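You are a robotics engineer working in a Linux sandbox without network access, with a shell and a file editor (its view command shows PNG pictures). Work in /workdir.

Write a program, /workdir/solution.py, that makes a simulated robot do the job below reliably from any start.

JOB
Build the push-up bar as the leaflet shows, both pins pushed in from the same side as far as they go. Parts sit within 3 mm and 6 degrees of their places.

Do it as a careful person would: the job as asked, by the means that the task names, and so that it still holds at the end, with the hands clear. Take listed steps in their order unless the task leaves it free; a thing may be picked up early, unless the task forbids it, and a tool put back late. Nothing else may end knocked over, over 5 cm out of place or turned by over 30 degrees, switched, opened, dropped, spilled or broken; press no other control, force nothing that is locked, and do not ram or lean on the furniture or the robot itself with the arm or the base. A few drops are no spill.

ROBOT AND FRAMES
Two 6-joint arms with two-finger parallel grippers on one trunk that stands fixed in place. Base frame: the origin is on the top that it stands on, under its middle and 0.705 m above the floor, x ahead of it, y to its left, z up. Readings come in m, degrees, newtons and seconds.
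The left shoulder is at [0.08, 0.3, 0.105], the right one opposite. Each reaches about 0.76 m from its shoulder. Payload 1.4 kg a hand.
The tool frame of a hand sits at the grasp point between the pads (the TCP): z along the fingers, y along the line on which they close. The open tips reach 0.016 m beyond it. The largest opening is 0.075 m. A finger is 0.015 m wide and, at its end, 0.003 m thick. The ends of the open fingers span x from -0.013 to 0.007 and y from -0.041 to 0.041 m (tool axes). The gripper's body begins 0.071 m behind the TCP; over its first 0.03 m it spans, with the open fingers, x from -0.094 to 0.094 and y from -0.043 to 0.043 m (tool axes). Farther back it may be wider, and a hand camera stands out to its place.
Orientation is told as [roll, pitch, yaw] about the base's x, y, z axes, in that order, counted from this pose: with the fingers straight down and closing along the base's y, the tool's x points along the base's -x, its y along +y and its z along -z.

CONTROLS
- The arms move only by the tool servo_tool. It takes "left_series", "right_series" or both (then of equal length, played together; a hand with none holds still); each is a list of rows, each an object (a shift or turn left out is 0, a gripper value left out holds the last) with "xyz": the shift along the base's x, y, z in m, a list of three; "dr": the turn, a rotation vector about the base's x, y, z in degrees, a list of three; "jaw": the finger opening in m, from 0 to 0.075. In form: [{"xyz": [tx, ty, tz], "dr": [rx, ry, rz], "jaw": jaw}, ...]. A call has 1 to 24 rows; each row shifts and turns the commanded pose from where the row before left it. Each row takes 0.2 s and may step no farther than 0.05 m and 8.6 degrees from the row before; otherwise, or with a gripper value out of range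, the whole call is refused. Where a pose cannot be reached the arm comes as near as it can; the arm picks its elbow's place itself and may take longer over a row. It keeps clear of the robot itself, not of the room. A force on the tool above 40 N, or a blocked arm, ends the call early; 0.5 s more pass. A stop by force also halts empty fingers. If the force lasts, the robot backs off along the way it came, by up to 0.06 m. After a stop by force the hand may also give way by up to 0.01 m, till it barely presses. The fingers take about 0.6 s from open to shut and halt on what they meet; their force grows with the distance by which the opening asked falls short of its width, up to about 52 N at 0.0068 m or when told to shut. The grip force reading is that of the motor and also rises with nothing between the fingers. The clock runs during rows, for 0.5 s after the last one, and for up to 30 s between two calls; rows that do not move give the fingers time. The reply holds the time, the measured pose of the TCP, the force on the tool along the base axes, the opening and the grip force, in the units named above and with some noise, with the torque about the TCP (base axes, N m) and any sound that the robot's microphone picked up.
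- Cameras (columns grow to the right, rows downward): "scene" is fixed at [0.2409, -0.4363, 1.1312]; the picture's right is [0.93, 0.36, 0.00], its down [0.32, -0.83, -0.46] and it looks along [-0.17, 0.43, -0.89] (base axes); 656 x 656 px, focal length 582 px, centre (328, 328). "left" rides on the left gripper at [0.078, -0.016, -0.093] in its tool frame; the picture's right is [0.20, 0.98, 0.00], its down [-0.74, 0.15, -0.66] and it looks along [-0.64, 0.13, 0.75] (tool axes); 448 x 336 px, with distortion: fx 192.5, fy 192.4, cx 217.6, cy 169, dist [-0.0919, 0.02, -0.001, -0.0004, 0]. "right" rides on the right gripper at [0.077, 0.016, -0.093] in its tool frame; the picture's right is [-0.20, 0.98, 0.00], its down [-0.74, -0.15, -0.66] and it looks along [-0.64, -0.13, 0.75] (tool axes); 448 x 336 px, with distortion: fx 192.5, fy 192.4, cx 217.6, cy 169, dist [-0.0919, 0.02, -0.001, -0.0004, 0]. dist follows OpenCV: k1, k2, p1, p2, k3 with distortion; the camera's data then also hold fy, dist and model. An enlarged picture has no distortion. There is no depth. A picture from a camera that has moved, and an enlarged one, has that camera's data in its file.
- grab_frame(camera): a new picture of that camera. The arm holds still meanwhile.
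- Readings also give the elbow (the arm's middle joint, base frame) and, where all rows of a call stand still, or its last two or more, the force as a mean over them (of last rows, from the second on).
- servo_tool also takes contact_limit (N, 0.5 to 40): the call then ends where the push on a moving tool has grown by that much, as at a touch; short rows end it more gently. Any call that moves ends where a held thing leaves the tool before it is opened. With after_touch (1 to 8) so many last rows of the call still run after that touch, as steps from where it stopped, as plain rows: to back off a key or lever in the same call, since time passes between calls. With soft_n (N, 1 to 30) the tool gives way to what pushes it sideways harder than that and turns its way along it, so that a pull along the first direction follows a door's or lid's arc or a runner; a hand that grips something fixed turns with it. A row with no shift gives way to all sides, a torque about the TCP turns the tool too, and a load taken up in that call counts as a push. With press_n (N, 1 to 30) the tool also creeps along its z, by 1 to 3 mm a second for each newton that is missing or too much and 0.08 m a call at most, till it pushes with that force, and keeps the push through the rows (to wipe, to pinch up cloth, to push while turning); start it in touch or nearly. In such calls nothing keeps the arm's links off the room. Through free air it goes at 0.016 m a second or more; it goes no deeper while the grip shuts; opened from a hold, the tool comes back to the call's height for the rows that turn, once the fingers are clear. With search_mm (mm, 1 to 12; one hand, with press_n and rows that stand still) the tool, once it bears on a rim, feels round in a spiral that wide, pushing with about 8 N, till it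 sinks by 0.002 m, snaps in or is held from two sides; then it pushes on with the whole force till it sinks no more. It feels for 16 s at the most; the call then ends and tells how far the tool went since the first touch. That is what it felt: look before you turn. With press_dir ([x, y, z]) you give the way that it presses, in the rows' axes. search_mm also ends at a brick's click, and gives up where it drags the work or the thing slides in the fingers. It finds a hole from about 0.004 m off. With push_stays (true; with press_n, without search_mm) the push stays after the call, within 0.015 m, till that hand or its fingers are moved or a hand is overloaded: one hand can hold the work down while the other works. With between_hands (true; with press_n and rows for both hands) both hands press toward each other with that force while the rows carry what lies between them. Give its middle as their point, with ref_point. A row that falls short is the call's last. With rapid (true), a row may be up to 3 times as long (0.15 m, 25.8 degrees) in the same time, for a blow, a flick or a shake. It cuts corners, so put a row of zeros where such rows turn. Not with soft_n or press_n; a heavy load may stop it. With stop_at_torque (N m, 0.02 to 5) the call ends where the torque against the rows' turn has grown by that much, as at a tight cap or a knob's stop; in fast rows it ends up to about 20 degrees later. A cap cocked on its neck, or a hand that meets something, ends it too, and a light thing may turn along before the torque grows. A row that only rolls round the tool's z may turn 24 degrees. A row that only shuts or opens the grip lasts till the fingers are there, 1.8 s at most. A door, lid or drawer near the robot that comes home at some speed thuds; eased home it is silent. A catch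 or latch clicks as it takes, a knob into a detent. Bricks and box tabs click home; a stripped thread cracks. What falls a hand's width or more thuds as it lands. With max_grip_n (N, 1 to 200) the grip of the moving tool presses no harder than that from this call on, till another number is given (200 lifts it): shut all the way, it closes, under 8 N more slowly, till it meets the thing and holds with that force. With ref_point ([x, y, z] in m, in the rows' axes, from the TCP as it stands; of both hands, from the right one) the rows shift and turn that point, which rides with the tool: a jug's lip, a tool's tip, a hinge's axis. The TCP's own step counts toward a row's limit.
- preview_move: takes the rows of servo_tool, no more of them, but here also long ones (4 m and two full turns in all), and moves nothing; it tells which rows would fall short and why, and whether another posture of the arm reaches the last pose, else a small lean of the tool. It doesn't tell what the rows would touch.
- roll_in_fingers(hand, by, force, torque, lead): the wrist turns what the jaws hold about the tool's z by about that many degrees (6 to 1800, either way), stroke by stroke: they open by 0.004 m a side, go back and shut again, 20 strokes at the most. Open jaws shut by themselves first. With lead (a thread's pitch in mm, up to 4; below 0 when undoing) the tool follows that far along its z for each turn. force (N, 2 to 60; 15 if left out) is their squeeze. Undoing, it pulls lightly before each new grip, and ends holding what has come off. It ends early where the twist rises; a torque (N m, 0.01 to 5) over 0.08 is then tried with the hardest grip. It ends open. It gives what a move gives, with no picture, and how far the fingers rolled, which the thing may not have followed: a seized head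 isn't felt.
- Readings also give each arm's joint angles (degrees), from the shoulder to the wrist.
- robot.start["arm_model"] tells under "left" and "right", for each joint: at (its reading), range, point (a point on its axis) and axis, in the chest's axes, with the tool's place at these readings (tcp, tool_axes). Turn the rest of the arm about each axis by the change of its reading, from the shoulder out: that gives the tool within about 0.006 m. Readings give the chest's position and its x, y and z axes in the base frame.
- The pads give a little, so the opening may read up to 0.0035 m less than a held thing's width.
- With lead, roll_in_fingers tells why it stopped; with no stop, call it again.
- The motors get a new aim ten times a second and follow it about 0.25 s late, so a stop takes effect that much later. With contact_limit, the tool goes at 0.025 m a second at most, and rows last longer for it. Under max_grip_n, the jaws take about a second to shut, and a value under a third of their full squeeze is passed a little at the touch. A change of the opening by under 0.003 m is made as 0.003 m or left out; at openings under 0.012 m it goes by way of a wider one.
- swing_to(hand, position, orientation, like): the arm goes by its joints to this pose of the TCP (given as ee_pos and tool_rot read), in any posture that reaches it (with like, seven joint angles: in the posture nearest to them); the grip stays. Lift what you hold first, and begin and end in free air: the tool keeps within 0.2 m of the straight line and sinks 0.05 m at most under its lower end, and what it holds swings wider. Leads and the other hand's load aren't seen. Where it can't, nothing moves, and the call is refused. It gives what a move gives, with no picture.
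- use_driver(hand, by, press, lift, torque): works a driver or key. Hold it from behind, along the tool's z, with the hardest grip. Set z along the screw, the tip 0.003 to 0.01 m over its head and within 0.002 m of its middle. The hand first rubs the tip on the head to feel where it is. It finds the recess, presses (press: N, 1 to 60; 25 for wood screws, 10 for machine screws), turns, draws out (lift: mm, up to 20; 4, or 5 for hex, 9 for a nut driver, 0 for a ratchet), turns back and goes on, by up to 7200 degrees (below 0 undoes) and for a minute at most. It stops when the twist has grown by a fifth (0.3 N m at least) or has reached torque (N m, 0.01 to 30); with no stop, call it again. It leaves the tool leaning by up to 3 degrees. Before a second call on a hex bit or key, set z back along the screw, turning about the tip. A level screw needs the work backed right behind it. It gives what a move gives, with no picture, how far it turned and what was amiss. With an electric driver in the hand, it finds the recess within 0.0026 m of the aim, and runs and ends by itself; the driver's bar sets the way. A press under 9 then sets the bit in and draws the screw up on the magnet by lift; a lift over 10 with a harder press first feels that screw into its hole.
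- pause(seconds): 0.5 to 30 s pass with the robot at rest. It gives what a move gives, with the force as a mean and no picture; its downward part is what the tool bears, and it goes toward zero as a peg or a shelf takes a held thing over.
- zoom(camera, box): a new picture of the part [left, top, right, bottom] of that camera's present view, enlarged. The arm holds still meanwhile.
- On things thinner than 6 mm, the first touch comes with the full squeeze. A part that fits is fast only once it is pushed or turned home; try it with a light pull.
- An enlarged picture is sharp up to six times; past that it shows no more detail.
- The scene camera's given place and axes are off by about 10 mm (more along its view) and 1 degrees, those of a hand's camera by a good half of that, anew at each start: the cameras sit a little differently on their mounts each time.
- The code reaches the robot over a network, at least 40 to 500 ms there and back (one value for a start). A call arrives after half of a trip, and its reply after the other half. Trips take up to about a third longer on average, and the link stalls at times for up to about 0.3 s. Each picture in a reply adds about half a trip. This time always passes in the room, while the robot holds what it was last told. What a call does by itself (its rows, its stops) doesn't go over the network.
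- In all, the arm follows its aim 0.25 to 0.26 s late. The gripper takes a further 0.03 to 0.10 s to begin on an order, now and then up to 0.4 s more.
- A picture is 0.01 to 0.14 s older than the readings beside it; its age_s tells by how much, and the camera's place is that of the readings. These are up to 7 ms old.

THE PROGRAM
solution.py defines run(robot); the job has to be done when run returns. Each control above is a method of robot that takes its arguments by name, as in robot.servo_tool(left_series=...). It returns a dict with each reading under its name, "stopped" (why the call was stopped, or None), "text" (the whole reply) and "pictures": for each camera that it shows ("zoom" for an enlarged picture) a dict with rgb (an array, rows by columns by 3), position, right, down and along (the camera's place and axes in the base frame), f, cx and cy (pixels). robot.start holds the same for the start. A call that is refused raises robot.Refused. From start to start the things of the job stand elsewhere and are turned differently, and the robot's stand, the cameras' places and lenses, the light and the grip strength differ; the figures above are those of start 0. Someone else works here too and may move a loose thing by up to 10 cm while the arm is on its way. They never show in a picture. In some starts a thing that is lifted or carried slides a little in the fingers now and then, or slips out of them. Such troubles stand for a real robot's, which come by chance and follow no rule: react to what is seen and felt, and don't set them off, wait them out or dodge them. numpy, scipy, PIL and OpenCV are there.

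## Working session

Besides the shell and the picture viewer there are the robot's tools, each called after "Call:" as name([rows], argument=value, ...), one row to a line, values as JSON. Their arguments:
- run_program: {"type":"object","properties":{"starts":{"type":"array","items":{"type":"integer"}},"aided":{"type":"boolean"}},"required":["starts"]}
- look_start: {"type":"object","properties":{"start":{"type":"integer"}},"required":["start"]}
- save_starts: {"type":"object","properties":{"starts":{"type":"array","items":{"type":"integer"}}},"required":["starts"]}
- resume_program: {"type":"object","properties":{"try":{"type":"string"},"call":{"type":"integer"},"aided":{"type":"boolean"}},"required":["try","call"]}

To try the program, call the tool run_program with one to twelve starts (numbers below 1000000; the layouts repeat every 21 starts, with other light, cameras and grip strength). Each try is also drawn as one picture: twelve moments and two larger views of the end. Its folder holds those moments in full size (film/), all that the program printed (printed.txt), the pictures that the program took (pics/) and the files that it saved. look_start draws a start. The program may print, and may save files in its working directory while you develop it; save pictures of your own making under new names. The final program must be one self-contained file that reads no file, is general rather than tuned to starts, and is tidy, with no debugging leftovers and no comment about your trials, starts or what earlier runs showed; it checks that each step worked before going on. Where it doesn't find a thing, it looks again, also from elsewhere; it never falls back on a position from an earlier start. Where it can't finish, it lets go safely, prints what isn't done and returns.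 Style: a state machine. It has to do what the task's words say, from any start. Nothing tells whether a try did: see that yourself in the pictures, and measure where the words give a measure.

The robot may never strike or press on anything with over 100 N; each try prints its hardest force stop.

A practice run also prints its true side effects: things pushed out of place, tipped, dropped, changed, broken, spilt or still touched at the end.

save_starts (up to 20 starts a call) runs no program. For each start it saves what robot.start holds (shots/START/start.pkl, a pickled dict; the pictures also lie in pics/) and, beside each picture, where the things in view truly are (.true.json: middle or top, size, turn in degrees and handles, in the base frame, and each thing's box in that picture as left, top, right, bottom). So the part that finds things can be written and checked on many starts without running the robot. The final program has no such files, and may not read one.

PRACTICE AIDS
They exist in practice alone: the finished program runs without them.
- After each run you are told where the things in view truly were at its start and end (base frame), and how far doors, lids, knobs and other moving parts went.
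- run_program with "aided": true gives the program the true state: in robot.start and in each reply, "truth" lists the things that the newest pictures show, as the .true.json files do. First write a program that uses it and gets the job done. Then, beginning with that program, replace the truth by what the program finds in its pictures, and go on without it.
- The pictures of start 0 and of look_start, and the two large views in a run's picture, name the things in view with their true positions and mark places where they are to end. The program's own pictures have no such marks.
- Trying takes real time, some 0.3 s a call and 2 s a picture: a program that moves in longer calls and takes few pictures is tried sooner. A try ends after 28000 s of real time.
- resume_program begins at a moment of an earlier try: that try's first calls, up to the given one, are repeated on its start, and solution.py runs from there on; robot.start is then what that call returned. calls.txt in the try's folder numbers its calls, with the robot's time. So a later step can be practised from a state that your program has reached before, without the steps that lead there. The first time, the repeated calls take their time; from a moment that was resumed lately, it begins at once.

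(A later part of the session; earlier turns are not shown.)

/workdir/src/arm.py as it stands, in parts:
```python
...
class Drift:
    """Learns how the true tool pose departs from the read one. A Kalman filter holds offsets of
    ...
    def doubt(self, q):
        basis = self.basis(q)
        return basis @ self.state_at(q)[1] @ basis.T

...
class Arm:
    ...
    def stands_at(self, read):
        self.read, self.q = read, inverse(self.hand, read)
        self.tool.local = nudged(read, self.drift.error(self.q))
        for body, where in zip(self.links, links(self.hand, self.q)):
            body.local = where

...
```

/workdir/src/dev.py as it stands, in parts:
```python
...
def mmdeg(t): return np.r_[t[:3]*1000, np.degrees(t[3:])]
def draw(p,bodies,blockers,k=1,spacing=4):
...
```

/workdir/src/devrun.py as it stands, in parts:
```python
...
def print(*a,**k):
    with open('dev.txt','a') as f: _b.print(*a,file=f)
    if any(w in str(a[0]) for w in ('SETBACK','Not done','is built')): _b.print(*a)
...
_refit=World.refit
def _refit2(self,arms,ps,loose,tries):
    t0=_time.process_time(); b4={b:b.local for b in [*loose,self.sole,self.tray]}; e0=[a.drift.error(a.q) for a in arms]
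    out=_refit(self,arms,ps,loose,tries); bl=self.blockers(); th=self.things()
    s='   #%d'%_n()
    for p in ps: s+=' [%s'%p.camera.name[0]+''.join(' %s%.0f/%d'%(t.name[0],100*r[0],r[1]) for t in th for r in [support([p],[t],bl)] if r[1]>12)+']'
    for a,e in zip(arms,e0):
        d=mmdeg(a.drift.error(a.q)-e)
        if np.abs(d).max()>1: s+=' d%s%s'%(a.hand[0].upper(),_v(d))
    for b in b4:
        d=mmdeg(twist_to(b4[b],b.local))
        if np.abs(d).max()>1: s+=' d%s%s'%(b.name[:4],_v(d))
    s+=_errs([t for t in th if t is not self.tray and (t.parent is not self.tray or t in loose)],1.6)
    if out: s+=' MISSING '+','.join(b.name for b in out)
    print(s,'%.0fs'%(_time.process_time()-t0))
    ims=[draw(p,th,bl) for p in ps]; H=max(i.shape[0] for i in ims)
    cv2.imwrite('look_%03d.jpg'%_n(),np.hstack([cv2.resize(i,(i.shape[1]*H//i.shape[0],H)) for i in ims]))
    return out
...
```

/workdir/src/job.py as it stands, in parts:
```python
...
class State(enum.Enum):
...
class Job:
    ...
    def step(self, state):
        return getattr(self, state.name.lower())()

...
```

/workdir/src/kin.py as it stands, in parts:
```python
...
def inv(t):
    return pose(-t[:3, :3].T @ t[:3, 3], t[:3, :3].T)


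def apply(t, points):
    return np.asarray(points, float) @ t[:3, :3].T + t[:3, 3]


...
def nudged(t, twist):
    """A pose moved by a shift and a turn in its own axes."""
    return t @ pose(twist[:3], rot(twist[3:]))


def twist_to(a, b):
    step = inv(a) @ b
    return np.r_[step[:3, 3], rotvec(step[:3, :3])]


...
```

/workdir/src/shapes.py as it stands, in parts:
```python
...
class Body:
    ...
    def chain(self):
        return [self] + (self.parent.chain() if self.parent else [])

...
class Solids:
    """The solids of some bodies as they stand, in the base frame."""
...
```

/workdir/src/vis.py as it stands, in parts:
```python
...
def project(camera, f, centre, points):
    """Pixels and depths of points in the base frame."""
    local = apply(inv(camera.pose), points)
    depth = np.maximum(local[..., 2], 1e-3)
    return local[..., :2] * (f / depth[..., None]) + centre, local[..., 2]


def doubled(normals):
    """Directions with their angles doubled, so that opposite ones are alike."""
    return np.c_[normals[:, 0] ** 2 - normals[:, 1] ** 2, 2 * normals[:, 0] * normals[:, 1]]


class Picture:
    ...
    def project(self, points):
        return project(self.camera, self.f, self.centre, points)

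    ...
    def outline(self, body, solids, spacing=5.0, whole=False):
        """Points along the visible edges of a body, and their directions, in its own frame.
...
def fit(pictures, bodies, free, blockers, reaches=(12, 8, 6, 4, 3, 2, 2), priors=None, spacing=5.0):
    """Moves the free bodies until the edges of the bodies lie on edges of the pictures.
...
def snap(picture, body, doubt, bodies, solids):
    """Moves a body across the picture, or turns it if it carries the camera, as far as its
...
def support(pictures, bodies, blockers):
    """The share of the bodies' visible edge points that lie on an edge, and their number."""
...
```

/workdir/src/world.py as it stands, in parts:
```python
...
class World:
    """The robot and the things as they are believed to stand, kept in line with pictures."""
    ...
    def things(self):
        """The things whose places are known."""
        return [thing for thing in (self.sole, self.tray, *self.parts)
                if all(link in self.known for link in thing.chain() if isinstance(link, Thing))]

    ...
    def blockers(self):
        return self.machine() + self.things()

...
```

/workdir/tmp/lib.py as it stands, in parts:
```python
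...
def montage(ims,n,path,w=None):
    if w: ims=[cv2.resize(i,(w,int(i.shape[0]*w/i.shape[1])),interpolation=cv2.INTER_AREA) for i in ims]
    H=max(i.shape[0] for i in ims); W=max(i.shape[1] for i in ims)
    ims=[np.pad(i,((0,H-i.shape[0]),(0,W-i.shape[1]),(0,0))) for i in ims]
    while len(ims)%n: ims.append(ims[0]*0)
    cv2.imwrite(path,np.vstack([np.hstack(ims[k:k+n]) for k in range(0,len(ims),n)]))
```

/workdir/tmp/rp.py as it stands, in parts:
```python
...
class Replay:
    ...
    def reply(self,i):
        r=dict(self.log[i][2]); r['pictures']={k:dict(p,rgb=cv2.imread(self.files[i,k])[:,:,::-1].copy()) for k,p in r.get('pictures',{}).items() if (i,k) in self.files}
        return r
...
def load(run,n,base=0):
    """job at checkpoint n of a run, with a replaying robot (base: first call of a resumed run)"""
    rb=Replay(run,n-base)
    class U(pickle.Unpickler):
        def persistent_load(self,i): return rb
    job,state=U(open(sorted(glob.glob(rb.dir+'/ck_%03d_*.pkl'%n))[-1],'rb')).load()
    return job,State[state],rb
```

View /workdir/tmp/g.jpg

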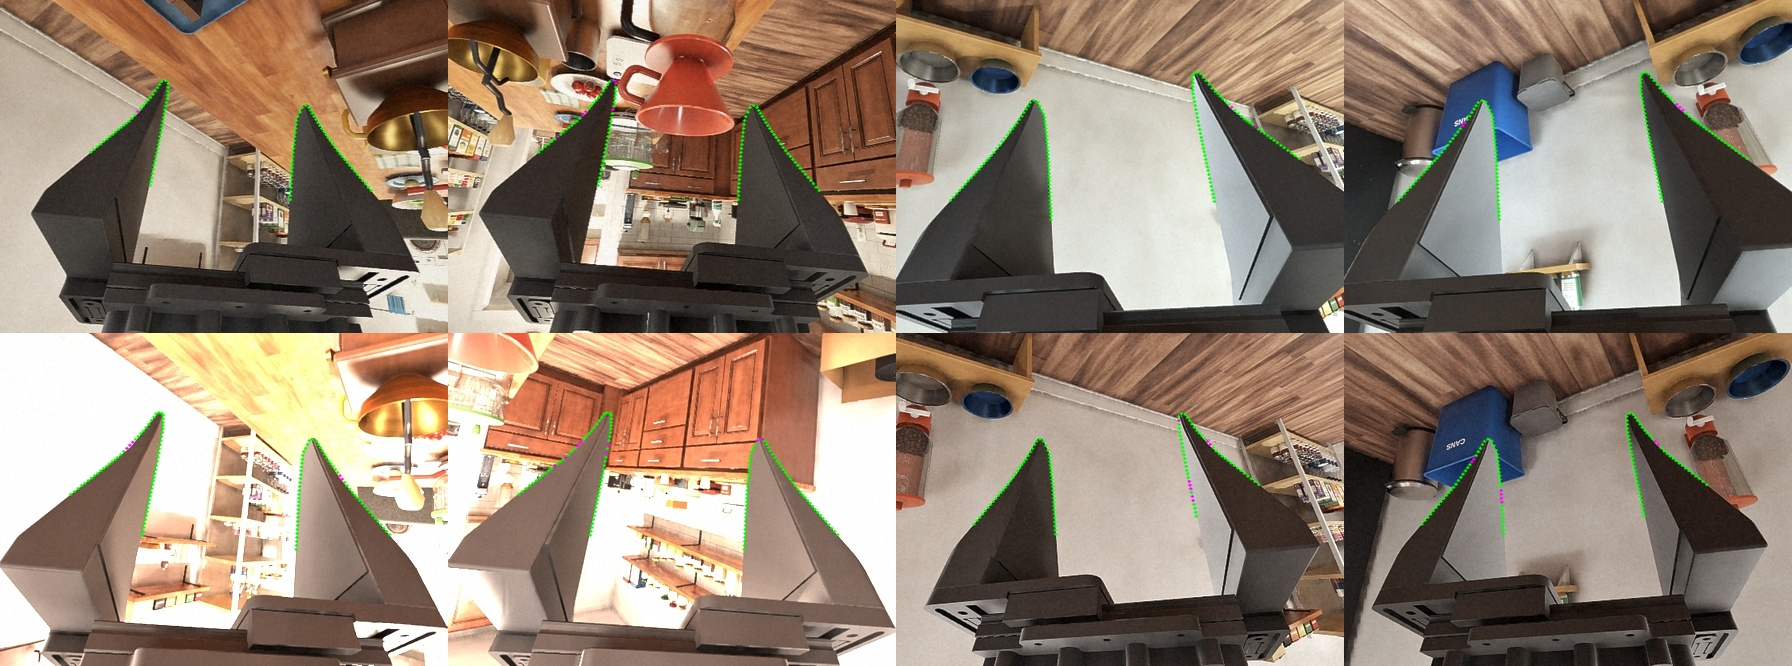

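```bash
cd /workdir; ls -la runs/016_start3/ck_017_CHOOSE.pkl; df -h . | tail -1; mkdir -p tmp/cases; cat > tmp/mkcases.py <<'E'
"""replay runs with the present code and store every look as a case"""
exec(open('/workdir/tmp/rs.py').read())
import io,re
for _k,_v in list(globals().items()):
    if isinstance(_v,type) and _v.__module__=='__main__': _v.__module__='_sol'; setattr(_m,_k,_v)
class P(pickle.Pickler):
    def persistent_id(self,o): return 'robot' if isinstance(o,Replay) else None
_look=World.look; _refit=World.refit; CUR={}
def look(self,arms,points,loose):
    CUR['first']=True
    return _look(self,arms,points,loose)
def refit(self,arms,ps,loose,tries):
    if CUR.pop('first',False):
        rb=self.robot; idx=[]
        for p in ps:
            idx.append(next(i for i in range(rb.n,0,-1) if rb.log[i][0]=='zoom' and rb.log[i][1]['camera']==p.camera.name))
        P(open('tmp/cases/%s_%03d.pkl'%(CUR['name'],rb.n),'wb')).dump((CUR['job'],arms,idx,loose,CUR['state']))
    return _refit(self,arms,ps,loose,tries)
World.look=look; World.refit=refit
for run in sys.argv[1:]:
    ns=sorted({int(re.search(r'ck_(\d+)',f)[1]) for f in glob.glob(run+'/ck_*.pkl')})
    CUR['name']=run.split('/')[-1]
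    rb0=Replay(run)
    for n,m in zip(ns,ns[1:]+[len(rb0.log)-1]):
        f=sorted(glob.glob(run+'/ck_%03d_*.pkl'%n),key=os.path.getmtime)[-1]
        rb0.n=n
        class U(pickle.Unpickler):
            def persistent_load(self,i): return rb0
        job,state=U(open(f,'rb')).load(); state=State[state]; CUR['job']=job
        if state.name in ('SURVEY','RECOVER','INSPECT'): continue
        try:
            while rb0.n<m and state is not State.DONE:
                CUR['state']=state.name; state=job.step(state)
        except (Setback,AssertionError,IndexError) as e: print(run,n,rb0.n,type(e).__name__,e)
E
(python tmp/mkcases.py runs/016_start3 runs/016_start5 runs/016_start0 > tmp/o1 2>&1 &  python tmp/mkcases.py runs/016_start2 runs/015_start1 > tmp/o2 2>&1; wait); cat tmp/o1 tmp/o2; ls tmp/cases | wc -l; du -sh tmp/cases
```

```text
-rw-r--r-- 1 agent agent 2576758 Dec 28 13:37 runs/016_start3/ck_017_CHOOSE.pkl
/dev/vda        252G  2.6G   79G   4% /
runs/016_start3 17 28 Setback not seen as expected: tool
runs/016_start3 50 77 Setback the first upright does not go in
runs/016_start3 108 114 Setback the first upright does not go home
runs/016_start3 140 146 Setback the first upright does not go home
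runs/016_start3 166 172 Setback the first upright does not go home
runs/016_start3 189 195 Setback the first upright does not go home
runs/016_start5 29 32 Setback not seen as expected: socket
runs/016_start5 42 45 Setback not seen as expected: socket
runs/016_start5 66 69 Setback not seen as expected: socket
runs/016_start0 64 70 Setback the second upright does not go home
runs/016_start0 127 130 Setback the grip bar does not go home
runs/016_start2 67 73 Setback the second upright does not go home
runs/015_start1 34 44 Setback not seen as expected: socket
runs/015_start1 152 161 AssertionError (161, 'servo_tool', 'zoom')
runs/015_start1 237 245 AssertionError (245, 'servo_tool', 'zoom')
runs/015_start1 272 277 AssertionError (277, 'servo_tool', 'zoom')
277
678M	tmp/cases
```

```bash
cd /workdir; cat > tmp/cs.py <<'E'
"""stored looks"""
exec(open('/workdir/tmp/rs.py').read())
_RB={}
def case(name):
    run,n=name.rsplit('_',1)
    rb=_RB.get(run) or _RB.setdefault(run,Replay('runs/'+run)); rb.n=int(n)
    class U(pickle.Unpickler):
        def persistent_load(self,i): return rb
    job,arms,idx,loose,state=U(open('tmp/cases/%s.pkl'%name,'rb')).load(); w=job.world
    ps=[Picture(rb.reply(i)['pictures']['zoom'],w.eye if c=='scene' else w.arms[c].camera) for i in idx for c in [rb.log[i][1]['camera']]]
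    return job,arms,ps,loose,state,rb.log[idx[-1]][2]
def names(pat='*'): return sorted(os.path.basename(f)[:-4] for f in glob.glob('tmp/cases/%s.pkl'%pat))
def sup(job,ps):
    w=job.world; bl=w.blockers(); s=''
    for p in ps: s+=' [%s'%p.camera.name[0]+''.join(' %s%.0f/%d'%(t.name[:3] if t.name=='socket' else t.name[0],100*r[0],r[1]) for t in w.things()+[x.body for x in job.seats[:2]] for r in [support([p],[t],bl)] if r[1]>8)+']'
    return s
def pic(job,ps,k=1): 
    w=job.world; ims=[draw(p,w.things(),w.blockers(),k) for p in ps]; H=min(i.shape[0] for i in ims)
    return np.hstack([cv2.resize(i,(i.shape[1]*H//i.shape[0],H),interpolation=cv2.INTER_AREA) for i in ims])
E
cat > tmp/c1.py <<'E'
exec(open('/workdir/tmp/cs.py').read())
ims=[]
for nm in ['016_start3_022','016_start3_025','016_start3_028']:
    job,arms,ps,loose,state,r=case(nm); w=job.world; a=arms[0]
    if nm.endswith('028'): a.drift=Drift(a.hand); a.stands_at(a.read)
    D=a.drift.doubt(a.q); print(nm,'doubt',mmdeg(np.sqrt(np.diag(D))))
    ims.append(pic(job,ps[:1]))
    prior=a.tool.local; res=[]; th=w.things(); bl=w.blockers()
    for k in range(150):
        a.tool.local=nudged(prior,1.5*w.chance.multivariate_normal(np.zeros(6),D))
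        if k%2: snap(ps[0],a.tool,D,th,Solids(bl))
        fit(ps[:1],th,{a.tool:D},bl,priors={a.tool:prior},spacing=6.)
        res.append((support(ps[:1],th,bl)[0],k,a.tool.local))
    res.sort(key=lambda x:-x[0])
    for s,k,t in res[:8]: print('  %.2f'%s,k,mmdeg(twist_to(a.read,t)))
    a.tool.local=res[0][2]; print(sup(job,ps[:1])); ims.append(pic(job,ps[:1]))
montage(ims,2,'tmp/g.jpg',600)
E
python tmp/c1.py
```

```text
016_start3_022 doubt [11.07 13.39 10.94  2.71  2.3   2.57]
  0.73 5 [ -1.36 -19.09 -23.7    5.27  -0.92  -7.35]
  0.62 83 [ -1.63 -21.56 -23.76   4.99  -0.55  -6.7 ]
  0.59 37 [ -1.69 -21.61 -23.23   4.92  -0.46  -6.53]
  0.49 90 [ -2.37 -21.47 -11.48   3.48   0.34  -6.56]
  0.48 25 [ -3.02 -20.6  -21.32   4.71   0.29  -5.38]
  0.48 47 [ -4.13 -16.09  -8.14   2.95  -0.05  -8.24]
  0.48 56 [ -1.52 -23.13 -16.92   4.16   0.12  -6.11]
  0.44 103 [-10.75 -20.42 -15.31   4.79  -0.19  -5.12]
 [l s97/59 t73/124 u56/99 u66/19 g81/72 soc98/19]
016_start3_025 doubt [10.39 11.4   9.88  2.72  2.34  2.51]
  0.64 5 [ -2.75 -13.76 -11.21   5.69  -2.03  -5.4 ]
  0.57 45 [ -2.95 -14.32 -12.76   5.47  -1.54  -5.  ]
  0.56 147 [ -2.04 -16.58 -12.73   4.76  -2.29  -4.54]
  0.55 137 [ -4.38 -15.16 -11.55   5.28  -1.37  -4.64]
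  0.54 133 [ -5.6  -16.9  -15.04   3.94  -2.    -4.32]
  0.53 121 [ -5.63 -16.86 -15.02   3.96  -1.97  -4.33]
  0.53 53 [ -5.66 -17.04 -15.13   3.87  -2.    -4.31]
  0.49 23 [ -6.48  -9.04 -21.53   5.39  -1.44  -2.1 ]
 [l s76/108 t61/89 u72/63 u44/25 g47/64 soc64/17]
016_start3_028 doubt [10.28 11.53  9.63  2.62  2.25  2.7 ]
  0.39 3 [ -5.92 -11.5  -18.56   4.87  -1.4   -2.94]
  0.39 134 [  0.1  -10.57 -16.25   6.41  -1.28  -1.39]
  0.36 16 [-16.87 -11.95  -4.03   3.99  -0.38  -7.69]
  0.36 51 [ -0.53 -10.92  -7.87   3.75  -2.44  -2.59]
  0.36 139 [ -0.72 -11.78 -15.71   5.89  -1.12   1.6 ]
  0.34 45 [ -3.   -14.22  -3.81   4.59  -0.36  -1.02]
  0.34 133 [ -3.25 -12.8   -6.71   2.86   1.7   -9.19]
  0.34 113 [  1.59 -10.88 -14.78   6.76  -1.78   1.97]
 [l t41/169 u31/183 u25/70 g52/147 p43/16 p45/15]
```

View /workdir/tmp/g.jpg

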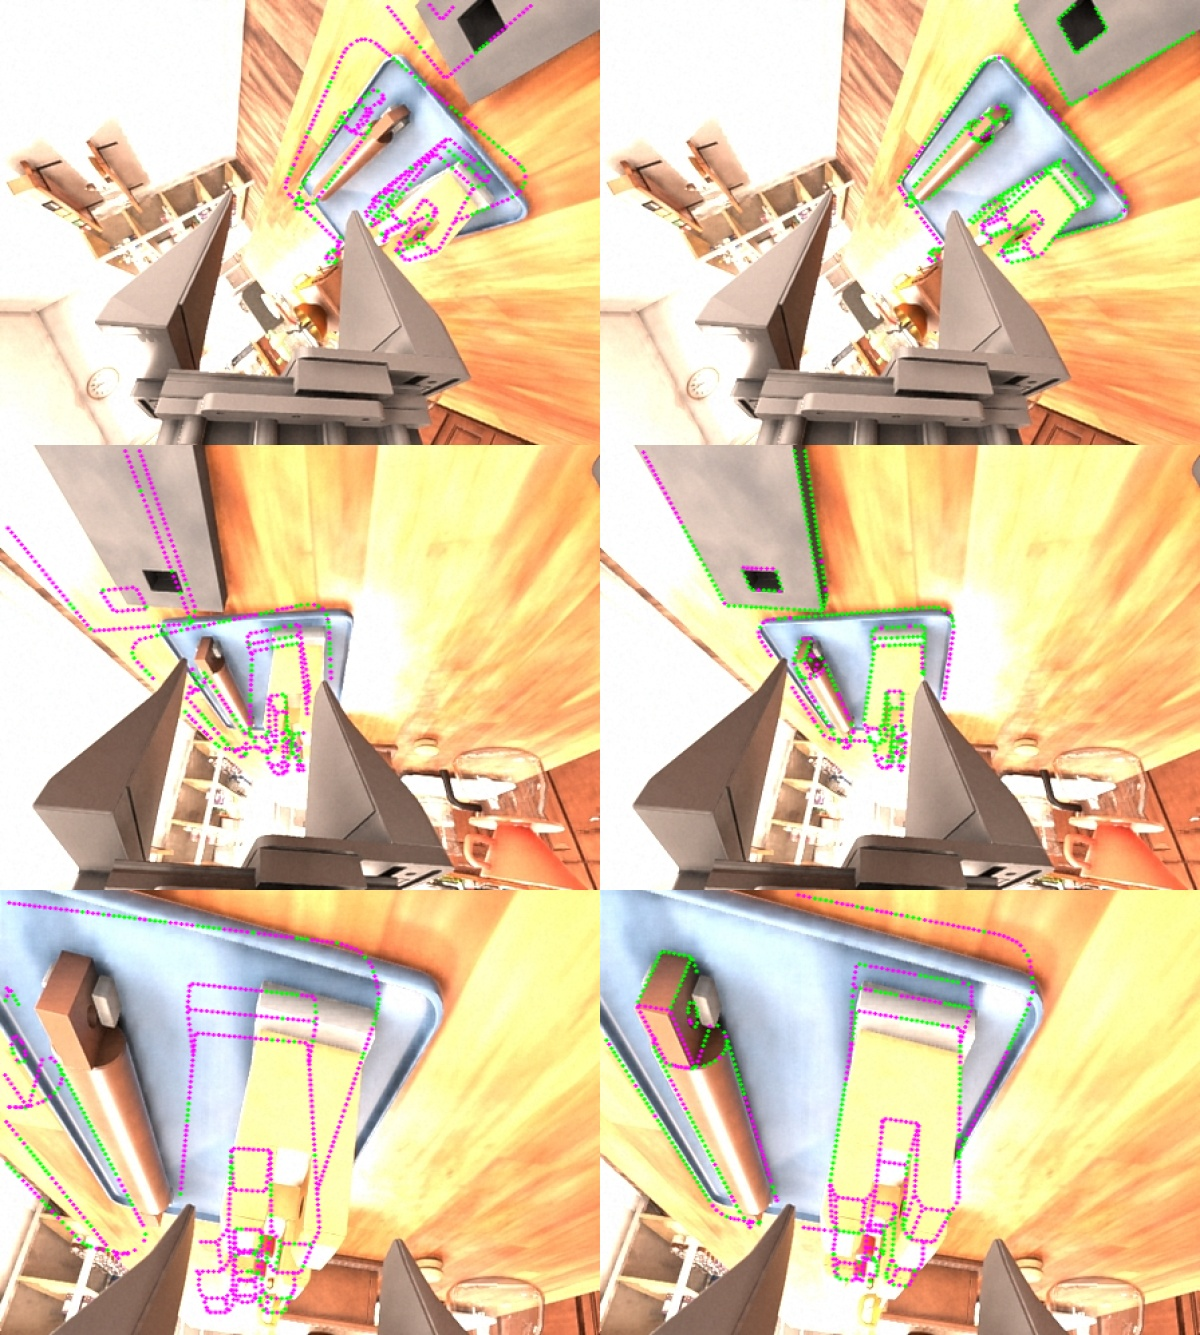

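```bash
cd /workdir; cp -r src old/src_016; cat > tmp/ex.py <<'E'
def masked(picture, field, shrink, covers):
    open_view = np.ones(field.shape[:2], np.uint8)
    for body in covers:
        for hull in body.shape.hulls if body is not picture.camera else []:
            pixels, depth = picture.project(apply(body.pose, hull))
            if depth.min() > 0.01:
                cv2.fillConvexPoly(open_view, cv2.convexHull((pixels / shrink).astype(np.int32)), 0)
    return np.pad(field * open_view[..., None], ((1, 1), (1, 1), (0, 0))).astype(np.float32)

def explore(pictures, bodies, body, doubt, blockers, chance, N=1500, E=100, levels=(6,6,4,4,3,3,2,2,1.5,1.5), F=0.6, wide=1.5, P=200, pen=0.004):
    where, views = body.pose, []
    for picture in pictures:
        carrier = body in picture.camera.chain()
        moving = [b for b in blockers if (body in b.chain()) != carrier]
        seen = [b for b in bodies if (body in b.chain()) != carrier]
        if not seen: continue
        solids = Solids(moving if carrier else blockers)
        pts, dirs = [], []
        for other in seen:
            points, ways = picture.outline(other, solids, 5, whole=True)
            pixels, normals = picture.normals(other, points, ways)
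            near = (np.abs(pixels - picture.size / 2) < picture.size * 0.6).all(1)
            pts.append(apply(inv(where) @ other.pose, points[near])); dirs.append(doubled(normals[near]))
        pts, dirs = np.vstack(pts), np.vstack(dirs)
        keep = chance.permutation(len(pts))[:P]
        if len(keep) > 8:
            covers = [b for b in blockers if b not in moving] if carrier else []
            views.append((picture, carrier, pts[keep], dirs[keep], {s: masked(picture, picture.field(s), s, covers) for s in set(levels)}))
    if not views: return []
    swarm = chance.multivariate_normal(np.zeros(6), wide ** 2 * doubt, 3*N)
    stiff = np.linalg.inv(doubt)
    for shrink in levels:
        score = -pen * np.sqrt(((swarm @ stiff) * swarm).sum(1))
        turns = Rotation.from_rotvec(swarm[:, 3:]).as_matrix()
        for picture, carrier, points, dirs, fields in views:
            moved = (points - swarm[:, None, :3]) @ turns if carrier else points @ turns.transpose(0, 2, 1) + swarm[:, None, :3]
            pixels = picture.project(apply(where, moved))[0]
            field = fields[shrink]
            cells = np.clip((pixels + 0.5) / shrink + 1, 0, np.array(field.shape[1::-1]) - 1).astype(int)
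            score += np.einsum("spc,pc->s", field[cells[..., 1], cells[..., 0]], dirs) / len(points) / len(views)
        elite = swarm[np.argsort(-score)[:E]]
        a, b, c = elite[chance.integers(E, size=(3, N - E))]
        swarm = np.vstack([elite, a + F * (b - c)])
    return elite
E
cat > tmp/c2.py <<'E'
exec(open('/workdir/tmp/cs.py').read()); exec(open('/workdir/tmp/ex.py').read())
ims=[]
for nm in ['016_start3_022','016_start3_025','016_start3_028','016_start3_050','016_start5_032']:
    job,arms,ps,loose,state,r=case(nm); w=job.world; a=arms[0]
    a.drift=Drift(a.hand); a.stands_at(a.read)
    D=a.drift.doubt(a.q); print(nm)
    prior=a.tool.local; res=[]; th=[t for t in w.things() if a.tool not in t.chain()]; bl=w.blockers()
    for k in range(6):
        a.tool.local=prior; t0=time.process_time()
        el=explore(ps[:1],th,a.tool,D,bl,w.chance); t1=time.process_time()
        a.tool.local=nudged(prior,el[0])
        fit(ps[:1],th,{a.tool:4*D},bl,reaches=(5,4,3,2,2),priors={a.tool:prior},spacing=6.)
        res.append((support(ps[:1],th,bl)[0],k,a.tool.local,el[0]))
    print('%.2fs'%(t1-t0))
    res.sort(key=lambda x:-x[0])
    for s,k,t,e in res[:8]: print('  %.2f'%s,k,mmdeg(twist_to(a.read,t)),mmdeg(e))
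    a.tool.local=res[0][2]; print(sup(job,ps[:1])); ims.append(pic(job,ps[:1]))
montage(ims,3,'tmp/g.jpg',600)
E
python tmp/c2.py
```

```text
016_start3_022
0.25s
  0.84 0 [  4.35 -14.45 -25.46   6.73  -2.34  -6.63] [  4.79 -14.75 -25.72   6.68  -2.29  -6.51]
  0.83 2 [  3.81 -15.04 -25.29   6.53  -2.23  -6.72] [  2.5  -14.56 -27.07   6.82  -1.94  -7.1 ]
  0.83 3 [  4.02 -14.7  -25.31   6.62  -2.27  -6.69] [  2.14 -13.87 -27.3    7.09  -1.96  -7.29]
  0.83 1 [  4.14 -15.21 -25.34   6.5   -2.3   -6.66] [  2.7  -15.6  -27.26   6.58  -1.91  -6.97]
  0.83 4 [  3.79 -15.44 -25.29   6.42  -2.22  -6.71] [  1.1  -17.56 -27.89   6.18  -1.41  -6.94]
  0.82 5 [  2.5  -15.55 -25.14   6.34  -1.92  -6.93] [ -1.91 -18.97 -25.96   5.57  -0.87  -7.48]
 [l s99/58 t79/124 u79/99 u81/19 g88/72 soc100/19]
016_start3_025
0.26s
  0.87 2 [  7.81 -16.86  -9.04   5.29  -5.94  -5.7 ] [  6.19 -17.5  -12.65   4.65  -5.1   -5.21]
  0.87 3 [  7.66 -16.85  -9.18   5.28  -5.86  -5.68] [  4.62 -17.38  -8.05   4.96  -5.24  -5.84]
  0.87 5 [  7.77 -16.83  -9.08   5.3   -5.92  -5.69] [  7.98 -19.73  -9.16   4.32  -6.11  -5.99]
  0.87 0 [  7.79 -16.85  -9.05   5.29  -5.93  -5.7 ] [  9.24 -17.61 -11.7    5.    -5.59  -5.81]
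  0.76 4 [  7.76 -18.38 -13.74   4.32  -5.5   -5.32] [  4.03 -19.58 -18.06   3.64  -4.2   -4.49]
  0.59 1 [  1.81 -18.55 -15.54   3.86  -3.46  -4.76] [ -1.27 -15.89 -18.72   4.33  -2.1   -3.61]
 [l s100/106 t83/90 u83/63 u87/26 g77/59 soc99/17]
016_start3_028
0.26s
  0.76 1 [  7.94 -11.39 -11.76   5.72  -4.64  -6.75] [  7.84 -11.3  -13.03   5.69  -4.43  -6.57]
  0.74 2 [  7.89 -11.22 -11.67   5.82  -4.63  -6.79] [  8.51 -10.47 -12.42   5.87  -4.72  -7.2 ]
  0.74 4 [  7.82 -11.04 -11.5    5.92  -4.64  -6.79] [  7.15 -10.15 -11.12   6.37  -4.31  -6.65]
  0.74 3 [  7.81 -11.01 -11.48   5.93  -4.63  -6.78] [  7.95 -10.09 -11.7    6.17  -4.67  -6.8 ]
  0.74 0 [  6.77 -10.3  -10.12   6.32  -4.69  -6.59] [  6.57 -10.73 -11.13   5.99  -4.53  -6.5 ]
  0.72 5 [  6.61 -10.15 -10.     6.44  -4.7   -6.46] [  5.79 -10.34 -10.7    6.31  -4.31  -6.25]
 [l t66/171 u84/177 u78/63 g79/156 p79/13]
016_start3_050
0.17s
  0.87 0 [ 12.58  10.83 -12.27  -3.09   2.03  -2.84] [ 13.67  10.95 -13.19  -2.79   1.37  -2.59]
  0.87 2 [ 10.79  10.87 -11.39  -3.12   2.09  -2.82] [ 13.48  10.81 -13.02  -2.9    1.47  -2.55]
  0.87 5 [ 10.49  10.88 -11.23  -3.12   2.1   -2.82] [ 12.25  10.64 -12.13  -3.     2.1   -2.63]
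  0.86 4 [  9.11  10.9  -10.63  -3.16   2.07  -2.83] [ 13.11  10.56 -12.64  -3.04   1.67  -2.64]
  0.85 3 [  8.66  10.91 -10.48  -3.16   1.99  -2.79] [ 13.28  10.59 -12.76  -3.02   1.47  -2.55]
  0.84 1 [ 10.31  10.87 -11.19  -3.11   2.04  -2.79] [ 13.55  10.69 -12.86  -2.97   1.36  -2.5 ]
 [l s87/68 u35/110]
016_start5_032
0.15s
  1.00 2 [31.76 -9.81 -4.55  2.43  4.92 -2.29] [32.8  -9.48 -4.9   2.84  3.83 -1.74]
  1.00 0 [31.72 -9.82 -4.51  2.43  4.94 -2.29] [ 33.37 -12.14  -4.19   2.03   2.98  -0.39]
  0.99 3 [31.71 -9.91 -4.49  2.38  4.92 -2.27] [ 31.84 -11.1   -1.92   2.27   3.7   -1.05]
  0.98 5 [31.69 -9.92 -4.48  2.38  4.93 -2.26] [ 31.32 -11.1   -3.42   2.49   4.33  -0.85]
  0.77 4 [ 14.17 -10.82   6.09   1.94   4.65  -1.93] [ 20.89 -13.25  -0.39   1.57  -0.26  -0.21]
  0.75 1 [ 13.97 -11.39   6.39   1.69   4.71  -1.78] [ 20.97 -13.85  -1.     0.95  -0.17  -0.63]
 [l s100/69 u82/98]
```

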